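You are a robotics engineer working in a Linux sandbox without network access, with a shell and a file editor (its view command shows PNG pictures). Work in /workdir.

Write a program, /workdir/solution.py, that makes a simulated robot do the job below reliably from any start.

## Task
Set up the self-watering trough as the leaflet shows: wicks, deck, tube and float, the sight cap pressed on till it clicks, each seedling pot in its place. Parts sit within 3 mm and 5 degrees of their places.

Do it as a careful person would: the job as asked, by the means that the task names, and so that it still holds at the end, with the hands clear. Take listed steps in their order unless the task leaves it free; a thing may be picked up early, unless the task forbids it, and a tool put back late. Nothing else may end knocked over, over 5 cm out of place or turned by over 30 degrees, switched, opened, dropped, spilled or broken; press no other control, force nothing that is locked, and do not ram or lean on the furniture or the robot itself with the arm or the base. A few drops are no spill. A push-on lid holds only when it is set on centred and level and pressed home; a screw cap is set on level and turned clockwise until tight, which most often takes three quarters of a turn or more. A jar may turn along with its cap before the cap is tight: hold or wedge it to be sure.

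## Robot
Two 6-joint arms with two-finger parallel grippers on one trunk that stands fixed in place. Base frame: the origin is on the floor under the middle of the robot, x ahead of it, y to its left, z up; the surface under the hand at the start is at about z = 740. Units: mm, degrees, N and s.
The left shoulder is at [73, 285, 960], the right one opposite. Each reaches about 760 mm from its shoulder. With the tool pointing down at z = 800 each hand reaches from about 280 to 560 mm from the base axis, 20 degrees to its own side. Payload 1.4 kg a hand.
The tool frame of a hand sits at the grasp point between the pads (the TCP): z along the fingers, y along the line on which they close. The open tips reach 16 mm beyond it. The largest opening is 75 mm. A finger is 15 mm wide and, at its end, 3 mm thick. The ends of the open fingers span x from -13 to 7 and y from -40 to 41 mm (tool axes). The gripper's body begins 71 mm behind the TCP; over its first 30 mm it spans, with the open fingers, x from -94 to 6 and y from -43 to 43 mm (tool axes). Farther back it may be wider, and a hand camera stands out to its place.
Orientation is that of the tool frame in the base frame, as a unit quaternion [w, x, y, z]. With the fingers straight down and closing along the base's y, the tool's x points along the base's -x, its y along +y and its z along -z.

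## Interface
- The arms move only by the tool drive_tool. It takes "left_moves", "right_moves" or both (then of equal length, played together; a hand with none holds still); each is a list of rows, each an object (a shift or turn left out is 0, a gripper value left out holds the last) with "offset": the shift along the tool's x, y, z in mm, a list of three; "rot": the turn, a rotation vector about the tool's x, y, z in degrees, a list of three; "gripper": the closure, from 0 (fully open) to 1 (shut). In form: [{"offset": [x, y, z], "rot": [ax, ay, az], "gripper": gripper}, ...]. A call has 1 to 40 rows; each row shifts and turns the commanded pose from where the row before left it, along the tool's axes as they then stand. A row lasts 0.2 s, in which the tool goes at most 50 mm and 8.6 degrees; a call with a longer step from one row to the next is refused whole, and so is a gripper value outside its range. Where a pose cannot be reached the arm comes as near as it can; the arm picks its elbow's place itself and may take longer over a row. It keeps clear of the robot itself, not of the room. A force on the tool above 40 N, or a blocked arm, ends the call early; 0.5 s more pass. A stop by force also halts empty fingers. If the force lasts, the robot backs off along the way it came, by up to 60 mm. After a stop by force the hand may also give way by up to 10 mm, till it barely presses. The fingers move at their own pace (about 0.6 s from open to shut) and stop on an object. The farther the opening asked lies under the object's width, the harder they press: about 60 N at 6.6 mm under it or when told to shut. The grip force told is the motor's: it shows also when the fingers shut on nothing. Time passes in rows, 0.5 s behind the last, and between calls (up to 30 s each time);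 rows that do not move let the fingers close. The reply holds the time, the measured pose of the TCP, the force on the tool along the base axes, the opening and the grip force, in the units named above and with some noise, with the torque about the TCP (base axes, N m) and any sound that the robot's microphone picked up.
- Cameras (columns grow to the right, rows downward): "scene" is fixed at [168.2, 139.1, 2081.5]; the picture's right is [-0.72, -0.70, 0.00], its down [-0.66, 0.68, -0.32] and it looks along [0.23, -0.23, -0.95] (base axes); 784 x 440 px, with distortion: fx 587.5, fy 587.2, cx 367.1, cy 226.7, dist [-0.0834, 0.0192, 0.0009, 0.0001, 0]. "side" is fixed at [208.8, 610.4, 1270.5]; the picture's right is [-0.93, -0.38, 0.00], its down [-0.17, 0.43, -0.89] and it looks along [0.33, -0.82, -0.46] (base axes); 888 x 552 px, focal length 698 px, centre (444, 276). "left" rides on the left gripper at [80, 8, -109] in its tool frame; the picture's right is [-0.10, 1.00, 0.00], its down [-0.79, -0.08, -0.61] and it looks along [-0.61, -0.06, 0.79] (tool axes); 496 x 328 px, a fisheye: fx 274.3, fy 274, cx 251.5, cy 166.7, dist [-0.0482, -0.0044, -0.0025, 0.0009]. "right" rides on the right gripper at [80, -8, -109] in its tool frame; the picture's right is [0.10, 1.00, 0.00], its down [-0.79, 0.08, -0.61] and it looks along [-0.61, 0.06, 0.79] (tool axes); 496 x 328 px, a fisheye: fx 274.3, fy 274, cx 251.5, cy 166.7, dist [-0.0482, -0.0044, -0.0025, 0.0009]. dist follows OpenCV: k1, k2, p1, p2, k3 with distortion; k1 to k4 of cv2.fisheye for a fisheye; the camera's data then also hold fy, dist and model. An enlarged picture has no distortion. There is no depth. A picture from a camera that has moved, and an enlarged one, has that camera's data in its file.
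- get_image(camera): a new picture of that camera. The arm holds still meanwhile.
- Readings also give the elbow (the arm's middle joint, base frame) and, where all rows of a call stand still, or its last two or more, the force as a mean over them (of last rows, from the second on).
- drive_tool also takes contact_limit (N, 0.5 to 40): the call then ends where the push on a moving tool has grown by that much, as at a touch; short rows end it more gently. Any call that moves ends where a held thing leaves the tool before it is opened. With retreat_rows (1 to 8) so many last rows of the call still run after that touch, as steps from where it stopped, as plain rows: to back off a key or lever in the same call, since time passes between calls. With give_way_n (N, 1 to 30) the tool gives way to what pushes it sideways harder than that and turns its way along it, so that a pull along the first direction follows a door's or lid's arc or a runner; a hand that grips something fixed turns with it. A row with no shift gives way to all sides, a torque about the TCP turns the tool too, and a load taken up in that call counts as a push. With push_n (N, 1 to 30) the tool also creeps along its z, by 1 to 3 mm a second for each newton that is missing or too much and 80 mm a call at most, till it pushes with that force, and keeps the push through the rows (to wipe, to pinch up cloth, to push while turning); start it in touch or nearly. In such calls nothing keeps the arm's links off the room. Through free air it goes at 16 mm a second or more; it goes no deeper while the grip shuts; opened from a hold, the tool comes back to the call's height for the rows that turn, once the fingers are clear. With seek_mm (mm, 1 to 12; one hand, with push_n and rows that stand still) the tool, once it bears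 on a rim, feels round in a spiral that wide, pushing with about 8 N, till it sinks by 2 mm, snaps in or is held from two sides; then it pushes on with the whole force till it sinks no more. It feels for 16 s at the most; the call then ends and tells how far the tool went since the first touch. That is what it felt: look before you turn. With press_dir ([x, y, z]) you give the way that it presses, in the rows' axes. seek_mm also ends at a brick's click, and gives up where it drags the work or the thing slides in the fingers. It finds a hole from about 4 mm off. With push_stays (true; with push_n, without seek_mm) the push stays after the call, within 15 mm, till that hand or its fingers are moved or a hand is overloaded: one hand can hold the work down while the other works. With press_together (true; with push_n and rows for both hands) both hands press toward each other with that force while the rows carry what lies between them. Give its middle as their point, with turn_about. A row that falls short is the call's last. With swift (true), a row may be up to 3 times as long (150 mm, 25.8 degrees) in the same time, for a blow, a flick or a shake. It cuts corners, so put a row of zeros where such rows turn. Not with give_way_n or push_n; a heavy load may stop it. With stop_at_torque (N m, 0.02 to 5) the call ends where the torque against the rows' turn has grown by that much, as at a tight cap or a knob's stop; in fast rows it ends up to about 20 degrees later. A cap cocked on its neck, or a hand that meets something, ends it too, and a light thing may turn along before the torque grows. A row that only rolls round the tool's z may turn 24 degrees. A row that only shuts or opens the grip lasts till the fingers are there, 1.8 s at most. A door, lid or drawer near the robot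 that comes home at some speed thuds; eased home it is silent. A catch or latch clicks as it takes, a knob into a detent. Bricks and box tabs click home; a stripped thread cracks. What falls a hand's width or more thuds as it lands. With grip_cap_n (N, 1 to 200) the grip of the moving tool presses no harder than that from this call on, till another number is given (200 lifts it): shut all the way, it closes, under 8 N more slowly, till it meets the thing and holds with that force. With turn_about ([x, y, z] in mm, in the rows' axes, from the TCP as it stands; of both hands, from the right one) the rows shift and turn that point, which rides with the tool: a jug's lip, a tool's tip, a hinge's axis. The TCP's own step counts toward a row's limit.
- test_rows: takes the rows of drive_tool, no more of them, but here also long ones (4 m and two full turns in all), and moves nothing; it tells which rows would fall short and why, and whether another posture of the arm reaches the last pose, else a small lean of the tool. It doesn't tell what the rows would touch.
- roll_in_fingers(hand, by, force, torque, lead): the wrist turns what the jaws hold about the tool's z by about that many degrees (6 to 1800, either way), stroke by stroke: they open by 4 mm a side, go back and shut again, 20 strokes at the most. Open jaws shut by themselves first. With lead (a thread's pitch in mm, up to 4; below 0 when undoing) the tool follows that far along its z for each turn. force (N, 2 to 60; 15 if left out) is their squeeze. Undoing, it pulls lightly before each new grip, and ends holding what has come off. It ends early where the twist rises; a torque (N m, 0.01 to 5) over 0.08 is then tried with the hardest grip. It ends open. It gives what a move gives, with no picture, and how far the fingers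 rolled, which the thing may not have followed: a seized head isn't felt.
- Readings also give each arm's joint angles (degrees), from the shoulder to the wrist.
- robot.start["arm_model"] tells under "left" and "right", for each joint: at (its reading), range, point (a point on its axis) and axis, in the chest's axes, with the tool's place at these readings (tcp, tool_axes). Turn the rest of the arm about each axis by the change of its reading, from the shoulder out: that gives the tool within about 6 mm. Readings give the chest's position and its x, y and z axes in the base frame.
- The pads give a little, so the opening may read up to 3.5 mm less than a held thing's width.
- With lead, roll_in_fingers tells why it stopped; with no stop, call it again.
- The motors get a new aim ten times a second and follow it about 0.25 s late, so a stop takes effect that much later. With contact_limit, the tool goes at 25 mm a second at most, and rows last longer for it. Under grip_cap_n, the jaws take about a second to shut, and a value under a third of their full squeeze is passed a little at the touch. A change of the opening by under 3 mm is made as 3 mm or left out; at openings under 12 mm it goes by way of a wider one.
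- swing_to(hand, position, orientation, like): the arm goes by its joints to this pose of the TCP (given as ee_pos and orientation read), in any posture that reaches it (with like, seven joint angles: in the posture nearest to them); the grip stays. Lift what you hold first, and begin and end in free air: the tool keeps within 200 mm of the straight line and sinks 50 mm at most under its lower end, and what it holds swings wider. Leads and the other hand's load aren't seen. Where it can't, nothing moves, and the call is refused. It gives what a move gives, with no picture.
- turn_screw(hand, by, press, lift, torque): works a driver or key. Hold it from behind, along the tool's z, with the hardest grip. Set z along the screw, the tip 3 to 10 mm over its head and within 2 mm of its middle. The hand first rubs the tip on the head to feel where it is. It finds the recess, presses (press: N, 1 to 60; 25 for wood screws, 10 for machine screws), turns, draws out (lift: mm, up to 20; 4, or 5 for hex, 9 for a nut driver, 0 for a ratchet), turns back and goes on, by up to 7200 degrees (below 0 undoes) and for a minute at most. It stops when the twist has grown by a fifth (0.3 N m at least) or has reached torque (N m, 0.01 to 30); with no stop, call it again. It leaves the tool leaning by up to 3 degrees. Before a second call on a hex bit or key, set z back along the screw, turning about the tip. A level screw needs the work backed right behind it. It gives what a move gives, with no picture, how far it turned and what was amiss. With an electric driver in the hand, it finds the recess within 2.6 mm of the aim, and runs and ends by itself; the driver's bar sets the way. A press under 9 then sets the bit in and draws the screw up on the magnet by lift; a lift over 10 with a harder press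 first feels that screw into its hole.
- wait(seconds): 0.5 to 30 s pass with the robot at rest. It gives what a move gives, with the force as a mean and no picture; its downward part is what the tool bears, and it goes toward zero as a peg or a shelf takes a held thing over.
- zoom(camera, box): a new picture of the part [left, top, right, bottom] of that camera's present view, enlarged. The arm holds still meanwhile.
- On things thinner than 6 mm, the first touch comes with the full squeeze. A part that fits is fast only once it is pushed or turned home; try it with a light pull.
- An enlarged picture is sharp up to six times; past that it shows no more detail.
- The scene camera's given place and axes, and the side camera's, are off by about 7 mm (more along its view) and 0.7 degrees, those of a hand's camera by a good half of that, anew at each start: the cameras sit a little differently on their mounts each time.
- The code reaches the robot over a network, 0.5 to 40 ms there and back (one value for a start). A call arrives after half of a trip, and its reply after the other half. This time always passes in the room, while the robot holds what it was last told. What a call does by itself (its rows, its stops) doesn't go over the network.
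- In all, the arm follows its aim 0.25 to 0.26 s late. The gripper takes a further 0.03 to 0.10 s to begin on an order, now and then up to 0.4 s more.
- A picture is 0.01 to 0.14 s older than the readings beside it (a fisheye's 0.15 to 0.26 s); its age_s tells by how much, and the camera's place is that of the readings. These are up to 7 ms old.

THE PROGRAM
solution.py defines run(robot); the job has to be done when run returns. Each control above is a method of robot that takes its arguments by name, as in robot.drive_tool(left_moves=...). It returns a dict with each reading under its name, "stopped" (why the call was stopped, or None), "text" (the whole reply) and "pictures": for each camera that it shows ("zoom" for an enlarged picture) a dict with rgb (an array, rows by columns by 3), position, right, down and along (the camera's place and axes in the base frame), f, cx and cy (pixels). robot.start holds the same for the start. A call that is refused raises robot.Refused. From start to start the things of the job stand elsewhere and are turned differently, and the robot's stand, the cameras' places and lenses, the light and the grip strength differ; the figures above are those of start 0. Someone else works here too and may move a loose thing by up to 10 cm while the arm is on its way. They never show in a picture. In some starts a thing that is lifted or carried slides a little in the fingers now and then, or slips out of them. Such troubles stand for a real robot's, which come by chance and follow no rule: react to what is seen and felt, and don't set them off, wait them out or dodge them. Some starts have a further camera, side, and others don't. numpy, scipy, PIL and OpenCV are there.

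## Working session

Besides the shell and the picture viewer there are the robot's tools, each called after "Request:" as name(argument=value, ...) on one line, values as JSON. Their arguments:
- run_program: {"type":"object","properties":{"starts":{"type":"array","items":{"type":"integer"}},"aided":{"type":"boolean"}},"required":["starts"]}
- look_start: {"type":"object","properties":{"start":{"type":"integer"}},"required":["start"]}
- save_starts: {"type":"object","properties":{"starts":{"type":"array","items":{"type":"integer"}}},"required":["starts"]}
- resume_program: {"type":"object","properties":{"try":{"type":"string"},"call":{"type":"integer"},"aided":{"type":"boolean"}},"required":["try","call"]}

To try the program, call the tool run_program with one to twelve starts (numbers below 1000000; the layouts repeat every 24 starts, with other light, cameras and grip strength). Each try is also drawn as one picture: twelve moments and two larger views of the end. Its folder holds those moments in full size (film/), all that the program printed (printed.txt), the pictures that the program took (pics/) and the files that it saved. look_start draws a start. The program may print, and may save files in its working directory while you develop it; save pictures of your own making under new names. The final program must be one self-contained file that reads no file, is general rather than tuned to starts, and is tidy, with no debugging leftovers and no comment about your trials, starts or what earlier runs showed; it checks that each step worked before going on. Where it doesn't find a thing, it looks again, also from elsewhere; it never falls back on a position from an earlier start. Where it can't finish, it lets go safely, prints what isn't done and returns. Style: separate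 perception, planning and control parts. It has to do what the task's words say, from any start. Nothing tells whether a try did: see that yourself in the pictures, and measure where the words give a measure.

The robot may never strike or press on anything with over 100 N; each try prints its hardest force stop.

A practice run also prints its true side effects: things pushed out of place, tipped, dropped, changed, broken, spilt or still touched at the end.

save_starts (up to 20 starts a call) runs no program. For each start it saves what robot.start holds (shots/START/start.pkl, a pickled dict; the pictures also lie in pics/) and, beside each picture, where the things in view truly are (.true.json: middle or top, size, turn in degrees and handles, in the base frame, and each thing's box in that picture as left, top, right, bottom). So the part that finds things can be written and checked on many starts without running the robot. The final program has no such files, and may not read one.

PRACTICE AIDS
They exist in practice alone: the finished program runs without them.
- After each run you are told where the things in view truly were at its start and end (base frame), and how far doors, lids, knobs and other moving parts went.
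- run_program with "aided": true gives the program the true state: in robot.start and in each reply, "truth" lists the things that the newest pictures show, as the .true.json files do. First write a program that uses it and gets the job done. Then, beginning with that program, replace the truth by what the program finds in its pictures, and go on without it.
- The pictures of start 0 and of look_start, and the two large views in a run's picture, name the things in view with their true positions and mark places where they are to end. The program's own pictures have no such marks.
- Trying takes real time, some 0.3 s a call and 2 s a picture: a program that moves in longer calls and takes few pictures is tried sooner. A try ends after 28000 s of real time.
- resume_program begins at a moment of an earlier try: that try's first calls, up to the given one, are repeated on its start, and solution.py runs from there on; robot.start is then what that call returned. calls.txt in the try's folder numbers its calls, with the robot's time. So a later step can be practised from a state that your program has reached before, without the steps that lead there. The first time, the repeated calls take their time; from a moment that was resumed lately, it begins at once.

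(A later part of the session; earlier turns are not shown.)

```bash
cd /workdir && cat src/c_edges.py src/d_belief.py src/e_teyes.py
```

```text
# ======================================================================================
# Perception: fitting a shape's edges to a picture
# ======================================================================================

class View:
    """An enlarged (pinhole) picture and the pose of its camera as the robot tells it."""

    def __init__(self, picture):
        self.rgb = np.asarray(picture["rgb"])
        self.f, self.centre = picture["f"], np.array([picture["cx"], picture["cy"]]) - 0.5
        self.told = camera_pose(picture)
        self.size = np.array(self.rgb.shape[1::-1])
        self.log = np.log(self.rgb.astype(np.float32) + 20)
        self._slopes = {}

    def project(self, X):
        return self.centre + self.f * X[..., :2] / np.maximum(X[..., 2:], 1.0)

    def rays(self, pixels):
        pixels = np.asarray(pixels, float)
        return np.concatenate([(pixels - self.centre) / self.f, np.ones(pixels.shape[:-1] + (1,))], -1)

    def holds(self, pixels, border=3):
        return ((pixels >= border) & (pixels <= self.size - 1 - border)).all(-1)

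    def slopes(self, blur):
        """Gradients of the log colours, scaled so that a step gives its height."""
        if blur not in self._slopes:
            soft = cv2.GaussianBlur(self.log, (0, 0), blur)
            gain = np.sqrt(2 * np.pi * (blur ** 2 + 0.8)) / 8
            self._slopes[blur] = [cv2.Sobel(soft, -1, dx, 1 - dx, scale=gain) for dx in (1, 0)]
        return self._slopes[blur]

    def response(self, pixels, normals, cues, blur):
        """The strength of the expected edge at the pixels; the last axes run over the edge samples."""
        at = np.ascontiguousarray(pixels, np.float32).reshape(-1, len(normals), 2)
        gx, gy = (cv2.remap(g, at, None, cv2.INTER_LINEAR) for g in self.slopes(blur))
        n, cues = normals.astype(np.float32), cues.astype(np.float32)
        across = gx * n[:, :1] + gy * n[:, 1:]
        along = gy * n[:, :1] - gx * n[:, 1:]
        signed = np.einsum("mnc,nc->mn", across, cues) - 0.6 * np.abs(np.einsum("mnc,nc->mn", along, cues))
        free = ~cues.any(1)
        if free.any():
            power = [np.sqrt(np.einsum("mnc,mnc->mn", g[:, free], g[:, free]) / 3) for g in (across, along)]
            signed[:, free] = power[0] - 0.8 * power[1]
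        return signed


def camera_pose(picture):
    axes = np.array([picture[k] for k in ("right", "down", "along")], float).T
    return frame(Rotation.from_matrix(axes).as_matrix(), picture["position"])


class Samples:
    """The visible edge samples of a shape at the pose T (in the camera's frame)."""

    def __init__(self, view, shape, T, screens):
        eye = inv(T)[:3, 3]
        rows = shape.edges_from(eye)
        X = apply(T, rows[:, :3])
        keep = (X[:, 2] > 20) & view.holds(view.project(X))
        keep[keep] = ~shape.hides(rows[keep, :3], eye, -0.25)
        unscreened = keep.sum()
        for other, pose, grow in screens:
            back = inv(pose)
            keep[keep] = ~other.hides(apply(back, X[keep]), back[:3, 3], grow)
        self.seen = keep.sum() / max(unscreened, 1)
        rows, X = rows[keep], X[keep]
        pixels = view.project(X)
        tangent = view.project(X + 0.1 * rows[:, 3:6] @ T[:3, :3].T) - pixels
        normals = unit(tangent[:, ::-1] * (1, -1))
        inside = ((view.project(X + 0.1 * unit(rows[:, 6:9]) @ T[:3, :3].T) - pixels) * normals).sum(1)
        scale = 0.1 * view.f / X[:, 2]
        clear = (np.abs(inside) > 0.12 * scale) & (np.linalg.norm(tangent, axis=1) > 0.1 * scale)
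        self.points, self.cues, self.pixels = rows[clear, :3], rows[clear, 9:], pixels[clear]
        self.normals = (normals * np.sign(inside)[:, None])[clear]
        X = X[clear]
        self.scale = view.f / X[:, 2]
        moves = [np.broadcast_to(a, X.shape) for a in T[:3, :3].T]
        moves += [np.cross(a, X - T[:3, 3]) for a in T[:3, :3].T]
        moves = np.stack(moves, -1)
        self.jacobian = (moves[:, :2] - (X[:, :2] / X[:, 2:])[:, :, None] * moves[:, 2:]) * self.scale[:, None, None]

    def __len__(self):
        return len(self.points)


class Fit:
    """A shape's pose in a picture: the twist from `pose` that the edges ask for is inv(info) @ pull."""

    def __init__(self, pose, info, pull, samples, found, score):
        self.pose, self.info, self.pull = pose, info, pull
        self.count, self.seen = len(samples), samples.seen      # edge samples, and the share that nothing screens
        self.found, self.score = found, score                   # the share that lies on edges, and how well

    def blurred(self, covariance):
        """The same fit, trusted no further than this covariance."""
        soften = np.linalg.inv(np.eye(6) + self.info @ covariance)
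        self.info, self.pull = soften @ self.info, soften @ self.pull
        return self

    def surprise(self, T, covariance):
        """The squared distance, in standard deviations, from an expected pose."""
        pull = self.info @ twist_between(T, self.pose) + self.pull
        step = np.linalg.solve(np.eye(6) + self.info @ covariance, pull)
        return step @ covariance @ step


def saturate(response):
    return response / (np.abs(response) + 0.15)


def search_poses(view, shape, T, root, screens, rng):
    """Annealed random search round T; `root` is the square root of the twist's covariance."""
    samples = Samples(view, shape, T, screens)
    if len(samples) < 8:
        return []
    some = rng.permutation(len(samples))[:140]
    points, normals, cues = samples.points[some], samples.normals[some], samples.cues[some]
    spread = np.sqrt(np.mean(np.sum((samples.jacobian[some] @ root) ** 2, axis=(1, 2))))
    if spread < 1.5:
        return []
    extent = np.linalg.norm(samples.pixels.std(0))
    _, gains, axes = np.linalg.svd((samples.jacobian[some] @ root).reshape(-1, 6), full_matrices=False)
    gains = gains / np.sqrt(len(some))
    blurs = [b for b in (12, 8, 5, 3, 2) if b <= max(2, min(spread / 1.5, extent / 4))]
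    z = rng.standard_normal((int(np.clip(60 * (spread / blurs[0]) ** 2, 1000, 6000)), 6)) * 1.3
    z[0] = 0
    for blur in blurs[:1] + blurs + [2]:
        d = z @ root.T
        local = points @ Rotation.from_rotvec(d[:, 3:]).as_matrix().transpose(0, 2, 1) + d[:, None, :3]
        score = saturate(view.response(view.project(apply(T, local)), normals, cues, blur)).mean(1)
        order = np.argsort(0.004 * (z ** 2).sum(1) - score)
        best = z[order[:40]]
        jitter = np.minimum(0.5, 0.7 * blur / np.maximum(gains, 1e-6))
        z = np.vstack([best, np.repeat(best, 20, 0) + (rng.standard_normal((800, 6)) * jitter) @ axes])
    chosen = []
    for candidate in best:
        if all(np.linalg.norm(gains * (axes @ (candidate - c))) > 2.0 for c in chosen):
            chosen.append(candidate)
    return [twisted(T, root @ c) for c in chosen[:3]]


def edge_offsets(view, samples, reach):
    """For each sample the offset (px) along its normal to the likeliest edge, and that edge's strength."""
    steps = np.arange(-reach, reach + 0.25, 0.5)
    at = samples.pixels + steps[:, None, None] * samples.normals
    tangents = samples.normals[:, ::-1] * (1, -1)
    profile = sum(view.response(at + s * tangents, samples.normals, samples.cues, 0.8) for s in (-1.5, 0, 1.5)) / 3
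    peak = np.zeros(profile.shape, bool)
    peak[1:-1] = (profile[1:-1] >= profile[:-2]) & (profile[1:-1] > profile[2:])
    worth = np.where(peak, profile, 0) * np.exp(-1.5 * (steps / reach) ** 2)[:, None]
    k, n = np.clip(worth.argmax(0), 1, len(steps) - 2), np.arange(len(samples))
    before, top, after = profile[k - 1, n], profile[k, n], profile[k + 1, n]
    fraction = np.clip((after - before) / np.maximum(2 * (2 * top - before - after), 1e-6), -0.5, 0.5)
    return steps[k] + 0.5 * fraction, np.where(peak[k, n], np.maximum(top, 0), 0)


def refine_pose(view, shape, T, prior, prior_info, screens):
    """Robust least squares on the edges, from the pose T on. Edges of one cue share an unknown bias."""
    for reach in (6, 4, 3, 3):
        samples = Samples(view, shape, T, screens)
        if len(samples) < 8:
            return None
        offsets, strength = edge_offsets(view, samples, reach)
        group = np.unique(samples.cues @ (1, 2, 4), return_inverse=True)[1]
        A = np.c_[np.einsum("ni,nik->nk", samples.normals, samples.jacobian), np.eye(group.max() + 1)[group]]
        noise = np.hypot(0.35, 0.12 * samples.scale)
        trust = np.clip((strength - 0.03) / 0.08, 0, 1)
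        known = np.eye(A.shape[1]) / (0.8 * noise.mean()) ** 2
        known[:6, :6] = prior_info
        back, d = np.r_[twist_between(T, prior), np.zeros(A.shape[1] - 6)], np.zeros(A.shape[1])
        for width in (reach / 1.5, reach / 2.5, reach / 3.5, reach / 3.5):
            weight = trust / noise ** 2 / (1 + ((offsets - A @ d) / np.maximum(width, 1.5 * noise)) ** 2) ** 2
            weight *= min(1.0, 40 / len(samples))
            info = A.T @ (A * weight[:, None])
            d = np.linalg.solve(info + known, A.T @ (weight * offsets) + known @ back)
        T, left = twisted(T, d[:6]), offsets - A @ d
    close = np.exp(-0.5 * (left / (2 * noise)) ** 2)
    found = float(np.mean((np.abs(left) < 2.5 * noise) & (trust > 0.4)))
    back = twist_between(T, prior)
    score = float(np.mean(close * saturate(strength))) - 0.002 * back @ prior_info @ back
    info = info[:6, :6] - info[:6, 6:] @ np.linalg.solve((info + known)[6:, 6:], info[6:, :6])
    return Fit(T, info, A[:, :6].T @ (weight * left), samples, found, score)


def fit_shape(view, shape, T, covariance, screens=()):
    """The best fit of a shape that is expected at T (camera frame) with this covariance of its twist."""
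    covariance = covariance + np.diag([1e-4] * 3 + [1e-8] * 3)
    root, prior_info = np.linalg.cholesky(covariance), np.linalg.inv(covariance)
    starts = [T] + search_poses(view, shape, T, root, screens, np.random.default_rng(0))
    fits = [refine_pose(view, shape, start, T, prior_info, screens) for start in starts]
    return max((f for f in fits if f), key=lambda f: f.score, default=None)


# ======================================================================================
# Perception: one joint estimate of where the parts, the cameras and the hands truly are
# ======================================================================================

class Belief:
    """The covariance of all estimated frames, as in an extended Kalman filter."""

    def __init__(self):
        self.P = np.zeros((0, 0))
        self.nodes = []

    def add(self, node, covariance):
        n = len(self.P)
        node.at = slice(n, n + len(covariance))
        self.P = np.pad(self.P, (0, len(covariance)))
        self.P[node.at, node.at] = covariance
        self.nodes.append(node)

    def relation(self, viewer, node):
        """The node's pose in the viewer's frame, and how its twist depends on the state."""
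        T = inv(viewer.pose) @ node.pose
        return T, node.jacobian() - adjoint(inv(T)) @ viewer.jacobian()

    def expect(self, viewer, node):
        T, G = self.relation(viewer, node)
        return T, G @ self.P @ G.T

    def update(self, viewer, node, fit):
        total = np.zeros(len(self.P))
        for _ in range(3):
            T, G = self.relation(viewer, node)
            gain = self.P @ G.T @ np.linalg.inv(np.eye(6) + fit.info @ G @ self.P @ G.T)
            step = gain @ (fit.info @ (twist_between(T, fit.pose) + G @ total) + fit.pull) - total
            total += step
            for other in self.nodes:
                other.correct(step[other.at])
        self.P -= gain @ fit.info @ G @ self.P
        self.P = (self.P + self.P.T) / 2


class Node:
    """An uncertain frame that rides on its parent (None: the base frame)."""

    def __init__(self, belief, parent, local, covariance):
        self.belief, self.parent, self.local = belief, parent, local
        belief.add(self, covariance)

    @property
    def pose(self):
        return self.parent.pose @ self.local if self.parent else self.local

    def jacobian(self):
        J = adjoint(inv(self.local)) @ self.parent.jacobian() if self.parent else np.zeros((6, len(self.belief.P)))
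        J[:, self.at] = np.eye(6)
        return J

    def correct(self, step):
        self.local = twisted(self.local, step)

    def put(self, parent, local, covariance):
        """Start the estimate afresh."""
        self.parent, self.local = parent, local
        self.belief.P[self.at, :] = self.belief.P[:, self.at] = 0
        self.doubt(covariance)

    def doubt(self, covariance):
        self.belief.P[self.at, self.at] += covariance


class ToolNode:
    """A hand's true tool frame: the readings plus a lasting offset and a changing play in each joint."""

    OFFSET = np.array([1.2, 1.5, 1.5, 2.0, 2.0, 2.0])
    PLAY = np.array([0.2, 0.15, 0.2, 0.4, 0.4, 0.5])

    def __init__(self, belief, arm, told, q):
        self.belief, self.arm, self.told, self.q = belief, arm, told, q
        self.state = np.zeros(12)
        belief.add(self, np.diag(np.r_[self.OFFSET, self.PLAY] ** 2))

    @property
    def error(self):
        return self.state[:6] + self.state[6:]

    @property
    def pose(self):
        return self.told @ inv(self.arm.pose(self.q)) @ self.arm.pose(self.q + self.error)

    def jacobian(self):
        J = np.zeros((6, len(self.belief.P)))
        J[:, self.at] = np.tile(self.arm.jacobian(self.q + self.error), 2)
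        return J

    def correct(self, step):
        self.state += step

    def moved(self, told, q):
        travel = np.abs(q - self.q)
        keep = np.r_[np.ones(6), np.exp(-(travel + 0.1 * travel.max() + 0.05) / 1.5)]
        drift = np.minimum(travel.max(), 30) / 30 * (0.25 * self.PLAY) ** 2
        P = self.belief.P
        P[self.at, :] *= keep[:, None]
        P[:, self.at] *= keep
        P[self.at, self.at] += np.diag(np.r_[drift, (1 - keep[6:] ** 2) * self.PLAY ** 2])
        self.state *= keep
        self.told, self.q = told, q

    def told_for(self, pose):
        """What the readings will be when the tool truly is at this pose."""
        q = self.arm.solve(pose)[0]
        return pose @ inv(self.arm.pose(q)) @ self.arm.pose(q - self.error)


class Camera(Node):
    """A camera, with the lens of its plain picture for aiming enlarged ones."""

    def __init__(self, robot, name, belief, tool=None):
        self.robot, self.name, self.lens = robot, name, robot.start["pictures"][name]
        self.size = np.array(np.shape(self.lens["rgb"])[1::-1])
        self.mount = inv(tool.told) @ camera_pose(self.lens) if tool else camera_pose(self.lens)
        spread = variances((3, 3, 5.5), 0.3) if tool else variances((7, 7, 12), 0.7)
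        super().__init__(belief, tool, self.mount, spread)

    def lens_pixels(self, X):
        """Where points (camera frame) lie in the plain picture."""
        k, r = self.lens.get("dist", np.zeros(4)), np.maximum(np.hypot(X[:, 0], X[:, 1]), 1e-9)
        a = np.arctan2(r, X[:, 2]) if self.lens.get("model") == "fisheye" else r / X[:, 2]
        a = a * (1 + k[0] * a ** 2 + k[1] * a ** 4)
        return self.lens["f"] * X[:, :2] * (a / r)[:, None] + (self.lens["cx"], self.lens["cy"])

    def zoom(self, low, high):
        low = np.clip(low, 0, self.size - 40)
        high = np.clip(high, low + 40, self.size)
        reply = self.robot.zoom(camera=self.name, box=[int(v) for v in (*low, *high)])
        view = View(reply["pictures"]["zoom"])
        if self.parent:
            self.parent.told = view.told @ inv(self.mount)
        return view

    def look_at(self, points, margin):
        """An enlarged picture of these points (base frame) and `margin` mm round them."""
        X = apply(inv(self.pose), points)
        X = np.vstack([X + margin * np.array(d) for d in ((1, 0, 0), (-1, 0, 0), (0, 1, 0), (0, -1, 0))])
        X[:, 2] = np.maximum(X[:, 2], np.abs(X[:, :2]).max(1) / 1.3)
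        pixels = self.lens_pixels(X)
        return self.zoom(pixels.min(0), pixels.max(0))




# ======================================================================================
# Perception: asking the cameras
# ======================================================================================

class Eyes:
    """Takes pictures and brings the bench up to date from them."""

    def __init__(self, robot, bench, hands):
        self.bench, self.belief, self.hands = bench, bench.belief, hands
        self.scene = Camera(robot, "scene", Belief())
        self.overhead = self.last_survey = None

    def survey(self):
        """Looks over the whole table with the scene camera, in tiles that are fine enough for the small parts."""
        n = int(np.clip(np.ceil((self.scene.pose[2, 3] - TABLE) / self.scene.lens["f"] / 1.3), 2, 4))
        tile = self.scene.size / n
        view = plan_view([self.scene.zoom(tile * corner - tile / 30, tile * corner + tile * 31 / 30)
                          for corner in itertools.product(range(n), repeat=2)])
        self.overhead = self.overhead or Node(self.belief, None, view.told, variances((7, 7, 12), 0.7))
        self.last_survey = self.bench.survey(self.overhead, view, [hand.outline() for hand in self.hands])
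        self.map_clutter()

    def map_clutter(self):
        self.last_survey.eye = self.overhead.pose
        self.bench.clutter = Clutter(self.last_survey)

    def find_fingers(self, hand):
        """Measures where the hand's camera sits from the outline of the empty fingers."""
        view = hand.camera.look_at(apply(hand.pose, [(0, 0, 12), (-10, 0, -40)]), hand.gap / 2 + 14)
        fit = fit_shape(view, finger_outline(hand.gap), *self.belief.expect(hand.camera, hand.tool))
        if fit and fit.found > 0.6:
            self.belief.update(hand.camera, hand.tool, fit)
        return bool(fit) and fit.found > 0.6

    def picture(self, hand, things, margin):
        """A picture that shows the things whole."""
        return hand.camera.look_at(np.vstack([apply(t.pose, t.kind.corners()) for t in things]), margin)

    def screens(self, hand, thing):
        """What may hide the thing from the hand's camera."""
        back, others = inv(hand.camera.pose), [t for t in self.bench.things if t.state != "lost" and t is not thing]
        doubt = [0.6 + 2 * np.sqrt(np.trace(self.belief.expect(thing, t)[1][:3, :3]) / 3) for t in others]
        return [(hand_shape(round(hand.gap * 2) / 2), back @ hand.pose, 0.8)] + [
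            (t.kind.screen, back @ t.pose, min(grow, 3)) for t, grow in zip(others, doubt)
            if np.linalg.norm(t.middle - thing.middle) < 220 + t.kind.radius]

    def measure(self, hand, view, thing):
        """Fits the thing in a picture. True: found; False: it isn't there; None: too little of it is in sight."""
        screens = self.screens(hand, thing)
        T, covariance = self.belief.expect(hand.camera, thing)
        if len(Samples(view, thing.kind.shape, T, screens)) < 14:
            return None
        best = moved = None
        for share, enough in ((0.05, 0.75), (1, 0.6), (12, 1)):
            shaken = share * thing.shake()
            fit = fit_shape(view, thing.kind.shape, T, 1.5 * covariance + shaken, screens)
            if fit and fit.count >= 14 and (not best or fit.score > best.score + 0.04):
                best, moved = fit.blurred(variances(0.08, 0.08)), shaken
            if best and best.found >= enough:
                break
        surprising = best and best.surprise(T, covariance) > 20
        if not best or best.found < thing.kind.evidence + 0.1 * surprising:
            return False
        thing.doubt(moved * surprising)
        self.belief.update(hand.camera, thing, best)
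        return True

    def check_ends(self, hand, view, thing):
        """Turns the thing's estimate round if the picture shows it the other way round."""
        screens, back = self.screens(hand, thing), inv(hand.camera.pose)
        covariance = 1.5 * self.belief.expect(hand.camera, thing)[1] + thing.shake()
        poses = thing.pose, thing.kind.turned_round(thing.pose)
        fits = [fit_shape(view, thing.kind.shape, back @ pose, covariance, screens) for pose in poses]
        if fits[1] and fits[1].score > (fits[0].score if fits[0] else 0) + 0.03:
            thing.rest(poses[1], 6, 3)
```

```bash
cd /workdir && cat src/h_hand.py src/i_handle.py
```

```text
# ======================================================================================
# Control: one hand
# ======================================================================================

ROW_UNITS = np.array([1, 1, 1, DEG, DEG, DEG])


class Lead:
    """Learns by how much each joint must be led: by an offset, and by its friction in the way that it turns."""

    FRICTION = np.array([0.1, 0.43, 0.15, 0.15, 0.2, 0.15])
    SCATTER = np.array([0.09, 0.14, 0.25, 0.22, 0.1, 0.1])

    def __init__(self):
        self.state = np.c_[np.zeros(6), self.FRICTION]
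        self.P = np.zeros((6, 2, 2))
        self.doubt(0.4, 0.3)

    def doubt(self, offset, friction=0.0):
        self.P[:, 0, 0] += offset ** 2
        self.P[:, 1, 1] += (friction * self.FRICTION) ** 2

    def angles(self, ways):
        return self.state[:, 0] + ways * self.state[:, 1]

    def learn(self, ways, short, travel):
        """Takes in by how much the joints fell short after turning these ways (from -1 to 1)."""
        self.doubt(0.025 + 0.008 * travel + np.abs(short).max() ** 2 / 6, min(0.02 + 0.005 * travel, 0.2))
        A = np.c_[np.ones(6), ways]
        spread = np.einsum("jab,jb->ja", self.P, A)
        gain = spread / ((spread * A).sum(1) + self.SCATTER ** 2)[:, None]
        self.state += gain * short[:, None]
        self.state[:, 1] = np.clip(self.state[:, 1], 0.3 * self.FRICTION, 3 * self.FRICTION)
        self.P -= gain[:, :, None] * spread[:, None]


class Hand:
    """Drives one arm to true poses, keeping track of the pose that its motors aim at."""

    def __init__(self, robot, side, belief):
        self.robot, self.side = robot, side
        self.arm = Arm(robot.start["arm_model"][side], np.array(robot.start["chest position"]))
        self.reply = robot.start
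        self.tool = ToolNode(belief, self.arm, *self._readings())
        self.camera = Camera(robot, side, belief, self.tool)
        self.aim, self.lead, self.load = self.tool.told, Lead(), np.zeros(3)
        self.held = self.held_gap = None
        self.parked = np.array([80 * np.sign(self.arm.base[1]), -5, 95, 75, 0, 0])

    def _readings(self):
        w, x, y, z = self.reply[self.side + "_orientation"]
        told = frame(Rotation.from_quat([x, y, z, w]).as_matrix(), self.reply[self.side + "_ee_pos"])
        return told, self.arm.angles(self.reply[self.side + "_joint angles"])

    @property
    def pose(self):
        return self.tool.pose

    @property
    def joints(self):
        return self.tool.q + self.tool.error

    def outline(self):
        """The arm as a line of points."""
        pose, points, _ = self.arm.chain(self.joints)
        return np.vstack([points[:5], pose[:3, 3]])

    @property
    def gap(self):
        return self.reply[self.side + "_finger_gap"]

    @property
    def force(self):
        return np.array(self.reply[self.side + "_force"])

    def send(self, aims, gap=None, **options):
        """Leads the motors' aim through the poses, in rows that are rounded as the robot rounds them.

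        Tells whether the calls ran to their end.
        """
        rows = []
        for aim in aims:
            start, d = self.aim, twist_between(self.aim, aim)
            n = int(max(np.linalg.norm(d[:3]) / 48, np.linalg.norm(d[3:]) / (8 * DEG))) + 1
            for i in range(1, n + 1):
                row = np.round(twist_between(self.aim, blend(start, aim, i / n)) / ROW_UNITS, 1)
                rows.append({"offset": row[:3].tolist(), "rot": row[3:].tolist()})
                self.aim = twisted(self.aim, row * ROW_UNITS)
        if gap is not None:
            rows[0]["gripper"] = float(np.clip(1 - gap / FULL_GAP, 0, 1))
        for i in range(0, len(rows), 40):
            self.reply = self.robot.drive_tool(**{self.side + "_moves": rows[i:i + 40]}, **options)
            self.tool.moved(*self._readings())
            if self.reply["stopped"]:
                self.aim, self.lead = self.tool.told, Lead()
                return False
        return True

    def drive(self, path, gap=None, touching=False, **options):
        """Follows joint angles, one set a row, as the motors are to read them; tells whether the arm got near their end."""
        q, self.load = np.vstack([self.arm.solve(self.tool.told)[0], path]), np.zeros(3)
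        rows = np.r_[1:len(q), len(q) - 1]
        ways = np.clip((q[np.minimum(rows + 2, len(q) - 1)] - q[np.maximum(rows - 3, 0)]) / 0.2, -1, 1)
        if not self.send(self.arm.pose(q[rows] + self.lead.angles(ways)), gap, **options):
            return False
        if touching:
            return True
        if np.linalg.norm(twist_between(self.arm.pose(q[-1]), self.tool.told)[:3]) > 25:
            self.aim, self.lead = self.tool.told, Lead()
            return False
        self.lead.learn(ways[-1], q[-1] - self.arm.solve(self.tool.told)[0], np.abs(q[-1] - q[0]).max())
        return True

    def follow(self, joint_path, step=35, gap=None):
        """Travels along true joint angles at `step` mm a row."""
        q = np.vstack([self.joints, joint_path])
        moves = np.linalg.norm(np.diff(self.arm.pose(q)[:, :3, 3], axis=0), axis=1)
        along = np.r_[0, np.cumsum(np.maximum(moves / step, np.abs(np.diff(q, axis=0)).max(1) / 6.5) + 1e-6)]
        at = np.linspace(0, along[-1], int(along[-1]) + 2)[1:]
        return self.drive(np.array([np.interp(at, along, column) for column in q.T]).T - self.tool.error, gap)

    def go(self, *poses, step=12, **options):
        """Moves in straight lines through true poses nearby at `step` mm a row."""
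        path = [self.tool.told]
        for start, goal in ((path[-1], self.tool.told_for(pose)) for pose in poses):
            d = twist_between(start, goal)
            n = int(max(np.linalg.norm(d[:3]) / step, np.linalg.norm(d[3:]) / (4 * DEG))) + 1
            path += [blend(start, goal, i / n) for i in range(1, n + 1)]
        return self.drive(self.arm.solve(np.array(path[1:]))[0], **options)

    def settle(self, pose, within=1.0, tries=3, point=(0, 0, 0)):
        """Goes to the pose and corrects until a point of the tool is centred; its height counts less."""
        for _ in range(tries):
            miss = (apply(pose, point) - apply(self.pose, point)) * (1, 1, 0.4)
            if np.linalg.norm(miss) < within and np.linalg.norm(twist_between(self.pose, pose)[3:]) < max(within, 0.8) * DEG:
                break
            if not self.go(pose):
                return False
        return True

    def bear(self, stages, point):
        """Passes through stages (true pose, force), leading the soft joints so that a point of the tool exerts that force.

        Tells whether something clicked.
        """
        path, pose, force = [], self.pose, self.load
        for next_pose, next_force in stages:
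            d = twist_between(pose, next_pose)
            n = int(max(np.linalg.norm(d[:3]) / 2, np.linalg.norm(d[3:]) / (1.5 * DEG), np.linalg.norm(next_force - force) / 1.5, 2)) + 1
            for s in np.arange(1, n + 1) / n:
                T = blend(pose, next_pose, s)
                f = T[:3, :3].T @ (force + s * (next_force - force))
                torques = self.arm.jacobian(self.arm.solve(T)[0]).T @ np.r_[f, np.cross(point, f)] / DEG
                path.append(self.arm.solve(self.tool.told_for(T))[0] + torques / self.arm.STIFFNESS)
            pose, force = next_pose, next_force
        self.load = force * self.drive(np.array(path), touching=True)
        return "click" in self.reply["text"].lower()

    def open(self, gap):
        self.send([self.aim], gap)

    def close(self, force):
        self.send([self.aim], 0, grip_cap_n=force)


# ======================================================================================
# Control: taking, carrying and placing parts
# ======================================================================================

class Trouble(Exception):
    """A step didn't go as planned; the bench has to be looked over again."""


class Handler:
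    """Carries out hops, checking each stage by sight and touch."""

    def __init__(self, bench, eyes, planner, hands):
        self.bench, self.eyes, self.planner, self.hands = bench, eyes, planner, hands

    # ---- travelling

    def balls(self, hand):
        balls = hand_balls(hand.gap)
        if hand.held:
            part = hand.held.kind.balls()
            balls = np.vstack([balls, np.c_[apply(hand.held.local, part[:, :3]), part[:, 3]]])
        return balls

    def swing(self, hand, q, gap=None):
        """Travels to the joint angles through free air."""
        room = self.planner.room()
        for _ in range(3):
            way = find_way(room, hand.arm, hand.joints, q, self.balls(hand))
            arrived = hand.follow(way[1:], 25 if hand.held else 35, gap)
            self.check_grip(hand)
            if arrived:
                return
            hand.go(shifted(hand.pose, 15 * UP))
        raise Trouble("the arm doesn't get through")

    def travel(self, hand, pose, gap=None):
        for other in self.hands:
            if other is not hand:
                self.park(other)
        self.swing(hand, hand.arm.solve(pose)[0], gap)
        hand.settle(pose, 4, 1)

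    def park(self, hand):
        if np.abs(hand.joints - hand.parked).max() > 8:
            self.swing(hand, hand.parked)

    def check_grip(self, hand):
        if hand.held and hand.gap < hand.held_gap - 4:
            thing, hand.held = hand.held, None
            thing.state = "lost"
            raise Trouble(f"the {thing.kind.name} slipped out of the fingers")

    # ---- looking

    def sight(self, hand, thing):
        """Makes sure that a loose thing and its neighbours are where they are thought to be."""
        near = [t for t in self.bench.standing([thing, self.bench.leaflet])
                if t.state == "loose" and np.linalg.norm(t.middle - thing.middle) < 110 + t.kind.radius]
        for t in [thing] + near:
            t.doubt(t.shake() / 8)
        view = self.eyes.picture(hand, [thing], 80)
        if thing.kind.two_ended and not thing.sighted:
            self.eyes.check_ends(hand, view, thing)
        if not self.eyes.measure(hand, view, thing):
            thing.refute()
            raise Trouble(f"the {thing.kind.name} isn't where it was")
        thing.sighted = True
        near = [self.bench.landmark if t is self.bench.trough else t for t in near]
        missing = [t for t in near if self.eyes.measure(hand, view, t) is False and t.in_full_view(hand.camera, view)]
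        if missing and not all(t.rechecked for t in missing):
            for t in missing:
                t.rechecked = True
            raise Trouble(f"the {missing[0].kind.name} may have been moved")

    def measure_held(self, hand):
        thing = hand.held
        thing.doubt(thing.shake() / 100)
        if self.eyes.measure(hand, self.eyes.picture(hand, [thing], 8), thing) is False:
            raise Trouble(f"the {thing.kind.name} isn't seen in the fingers")

    # ---- taking

    def approach(self, thing, hop):
        """Brings the open hand over the thing and looks at it."""
        gap, kind = opening(hop.grasp, hop.source), thing.kind
        top = max(prism[-1] for prism in kind.prisms(thing.pose))
        rise = max(top - hop.take[2, 3] + 30, 45)
        self.travel(hop.hand, hover_pose(self.planner.room(), hop.hand.arm, hop.take, rise, hand_balls(gap)), min(gap + 20, FULL_GAP))
        self.sight(hop.hand, thing)

    def take(self, thing, hop):
        hand, kind, gap = hop.hand, thing.kind, opening(hop.grasp, hop.source)
        grasp = inv(thing.pose) @ hop.take
        top = max(prism[-1] for prism in kind.prisms(thing.pose))
        above = shifted(hop.take, max(top - hop.take[2, 3] + 20, 20) * UP)
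        hand.go(shifted(above, max(hand.pose[2, 3] - above[2, 3], 0) * UP), above, gap=gap)
        for height in (above[2, 3] - hop.take[2, 3], 0):
            if self.eyes.measure(hand, self.eyes.picture(hand, [thing], 8), thing) is False:
                hand.go(above)
                raise Trouble(f"the {kind.name} isn't where it was")
            hand.settle(shifted(thing.pose @ grasp, height * UP), 1.2)
            hand.settle(thing.pose @ grasp, 1.2)
        hand.close(kind.squeeze)
        if not -4 < hand.gap - hop.grasp.width < 3:
            hand.open(gap)
            hand.go(above)
            raise Trouble(f"the fingers didn't close well on the {kind.name}")
        thing.grip(hand.tool, hop.grasp)
        hand.held, hand.held_gap = thing, hand.gap
        hand.go(shifted(hand.pose, hop.source.rise * UP))
        self.check_grip(hand)

    # ---- placing

    def holding_at(self, hand, pose):
        """The tool's pose that brings the held part to a pose; a round part keeps its present spin."""
        thing = hand.held
        if thing.kind.round:
            pose = frame(turn_onto(thing.pose[:3, 2], pose[:3, 2]) @ thing.pose[:3, :3], pose[:3, 3])
        return pose @ inv(thing.local)

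    def carry(self, hand, sites):
        """Takes the held part to a place above the best of the sites."""
        placing = self.planner.placing(hand.held, hand, sites)
        if placing:
            self.travel(hand, shifted(placing[1], placing[0].rise * UP))
        return placing and placing[0]

    def release(self, hand, site):
        thing, hand.held = hand.held, None
        hand.open(min(hand.gap + 2 * site.play + 1, FULL_GAP))
        top = max(prism[-1] for prism in thing.kind.prisms(thing.pose))
        hand.go(shifted(hand.pose, max(top - hand.pose[2, 3] + 25, 25) * UP), step=8)

    def set_down(self, hand, site):
        """Lowers the held part onto the table and lets it go."""
        thing = hand.held
        self.measure_held(hand)
        hand.settle(self.holding_at(hand, shifted(site.pose, 5 * UP)), 0.8)
        hand.settle(self.holding_at(hand, shifted(site.pose, -0.5 * UP)), 0.8, 2)
        pose = shifted(site.pose, (thing.pose - site.pose)[:3, 3] * (1, 1, 0))
        thing.rest(pose, 3, 4)
        self.release(hand, site)

    def hold_over(self, hand, seat, height):
        return self.holding_at(hand, shifted(seat.pose, height * UP))

    def look_in(self, hand, seat):
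        view = hand.camera.look_at(seat.outline(hand.held), 8)
        for thing in (seat.guide, hand.held):
            self.eyes.measure(hand, view, thing)
        self.check_grip(hand)

    def align(self, hand, seat, height):
        """Holds the part `height` over its seat, looking and correcting until it is about centred there."""
        for _ in range(4):
            hand.settle(self.hold_over(hand, seat, height), 1.0, 3, hand.held.local[:3, 3])
            self.look_in(hand, seat)
            if seat.offset(hand.held) < 2 and seat.lean(hand.held) < 1.5:
                return

    def lower(self, hand, seat, height, width=0.0):
        """Centres the part and lowers it gently to a height over its seat; tells whether it got there.

        With a `width` it bears on what it meets, and feels round in a spiral that wide.
        """
        goal = self.hold_over(hand, seat, height)
        spiral = [shifted(goal, direction(30 * i) * width * np.sqrt(i / 32)) for i in range(1, 33)] + [goal]
        hand.go(shifted(goal, (hand.pose - goal)[2, 3] * UP), goal, *spiral * bool(width), step=3, touching=True)
        self.check_grip(hand)
        return hand.pose[2, 3] - goal[2, 3] < 3

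    def enter(self, hand, seat, height):
        """Leads the part's foot through an opening; where it meets the rim, it feels for the way in."""
        for width in (2.0, 3.0, 4.0):
            self.align(hand, seat, height + 3)
            if self.lower(hand, seat, height - 6):
                return
            self.look_in(hand, seat)
            if self.lower(hand, seat, height - 7, width):
                return
            self.look_in(hand, seat)
            hand.go(self.hold_over(hand, seat, height + 3))
        raise Trouble(f"the {hand.held.kind.name} doesn't go in")

    def insert(self, hand, site):
        """Leads the held part through its seat's openings, one after the other, and lets it go there."""
        thing, seat, landmark = hand.held, site.seat, self.bench.landmark
        self.measure_held(hand)
        self.bench.trough.doubt(self.bench.trough.shake() / 8)
        if self.eyes.measure(hand, self.eyes.picture(hand, [landmark], 10), landmark) is False:
            raise Trouble("the trough isn't where it was")
        for height in seat.gates:
            if height > site.drop:
                self.enter(hand, seat, height)
        if thing.kind is CAP:
            self.press(hand, seat)
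        elif seat.height(thing) > site.drop + 2:
            self.lower(hand, seat, site.drop)
        thing.seat(seat)
        self.release(hand, site)
        self.inspect(hand, thing)

    def inspect(self, hand, thing):
        """Looks from above at whether a part that was let go sits in its place."""
        self.travel(hand, viewpoint(self.planner.room(), hand.arm, thing.middle, 200))
        view = self.eyes.picture(hand, [thing], 60 if thing.kind.round else 15)
        seen = {}
        for t in dict.fromkeys((self.bench.landmark, thing.place.guide, thing)):
            seen[t] = self.eyes.measure(hand, view, t)
        if seen[thing] is False or not thing.place.holds(thing):
            print(f"the {thing.kind.name} doesn't sit right")

    def press(self, hand, seat):
        self.align(hand, seat, 13)
        for force, options in ((8, dict(seek_mm=3)), (14, {}), (22, {}), (30, {})):
            clicked = hand.push(force, 3, **options)
            self.look_in(hand, seat)
            if clicked:
                return
```

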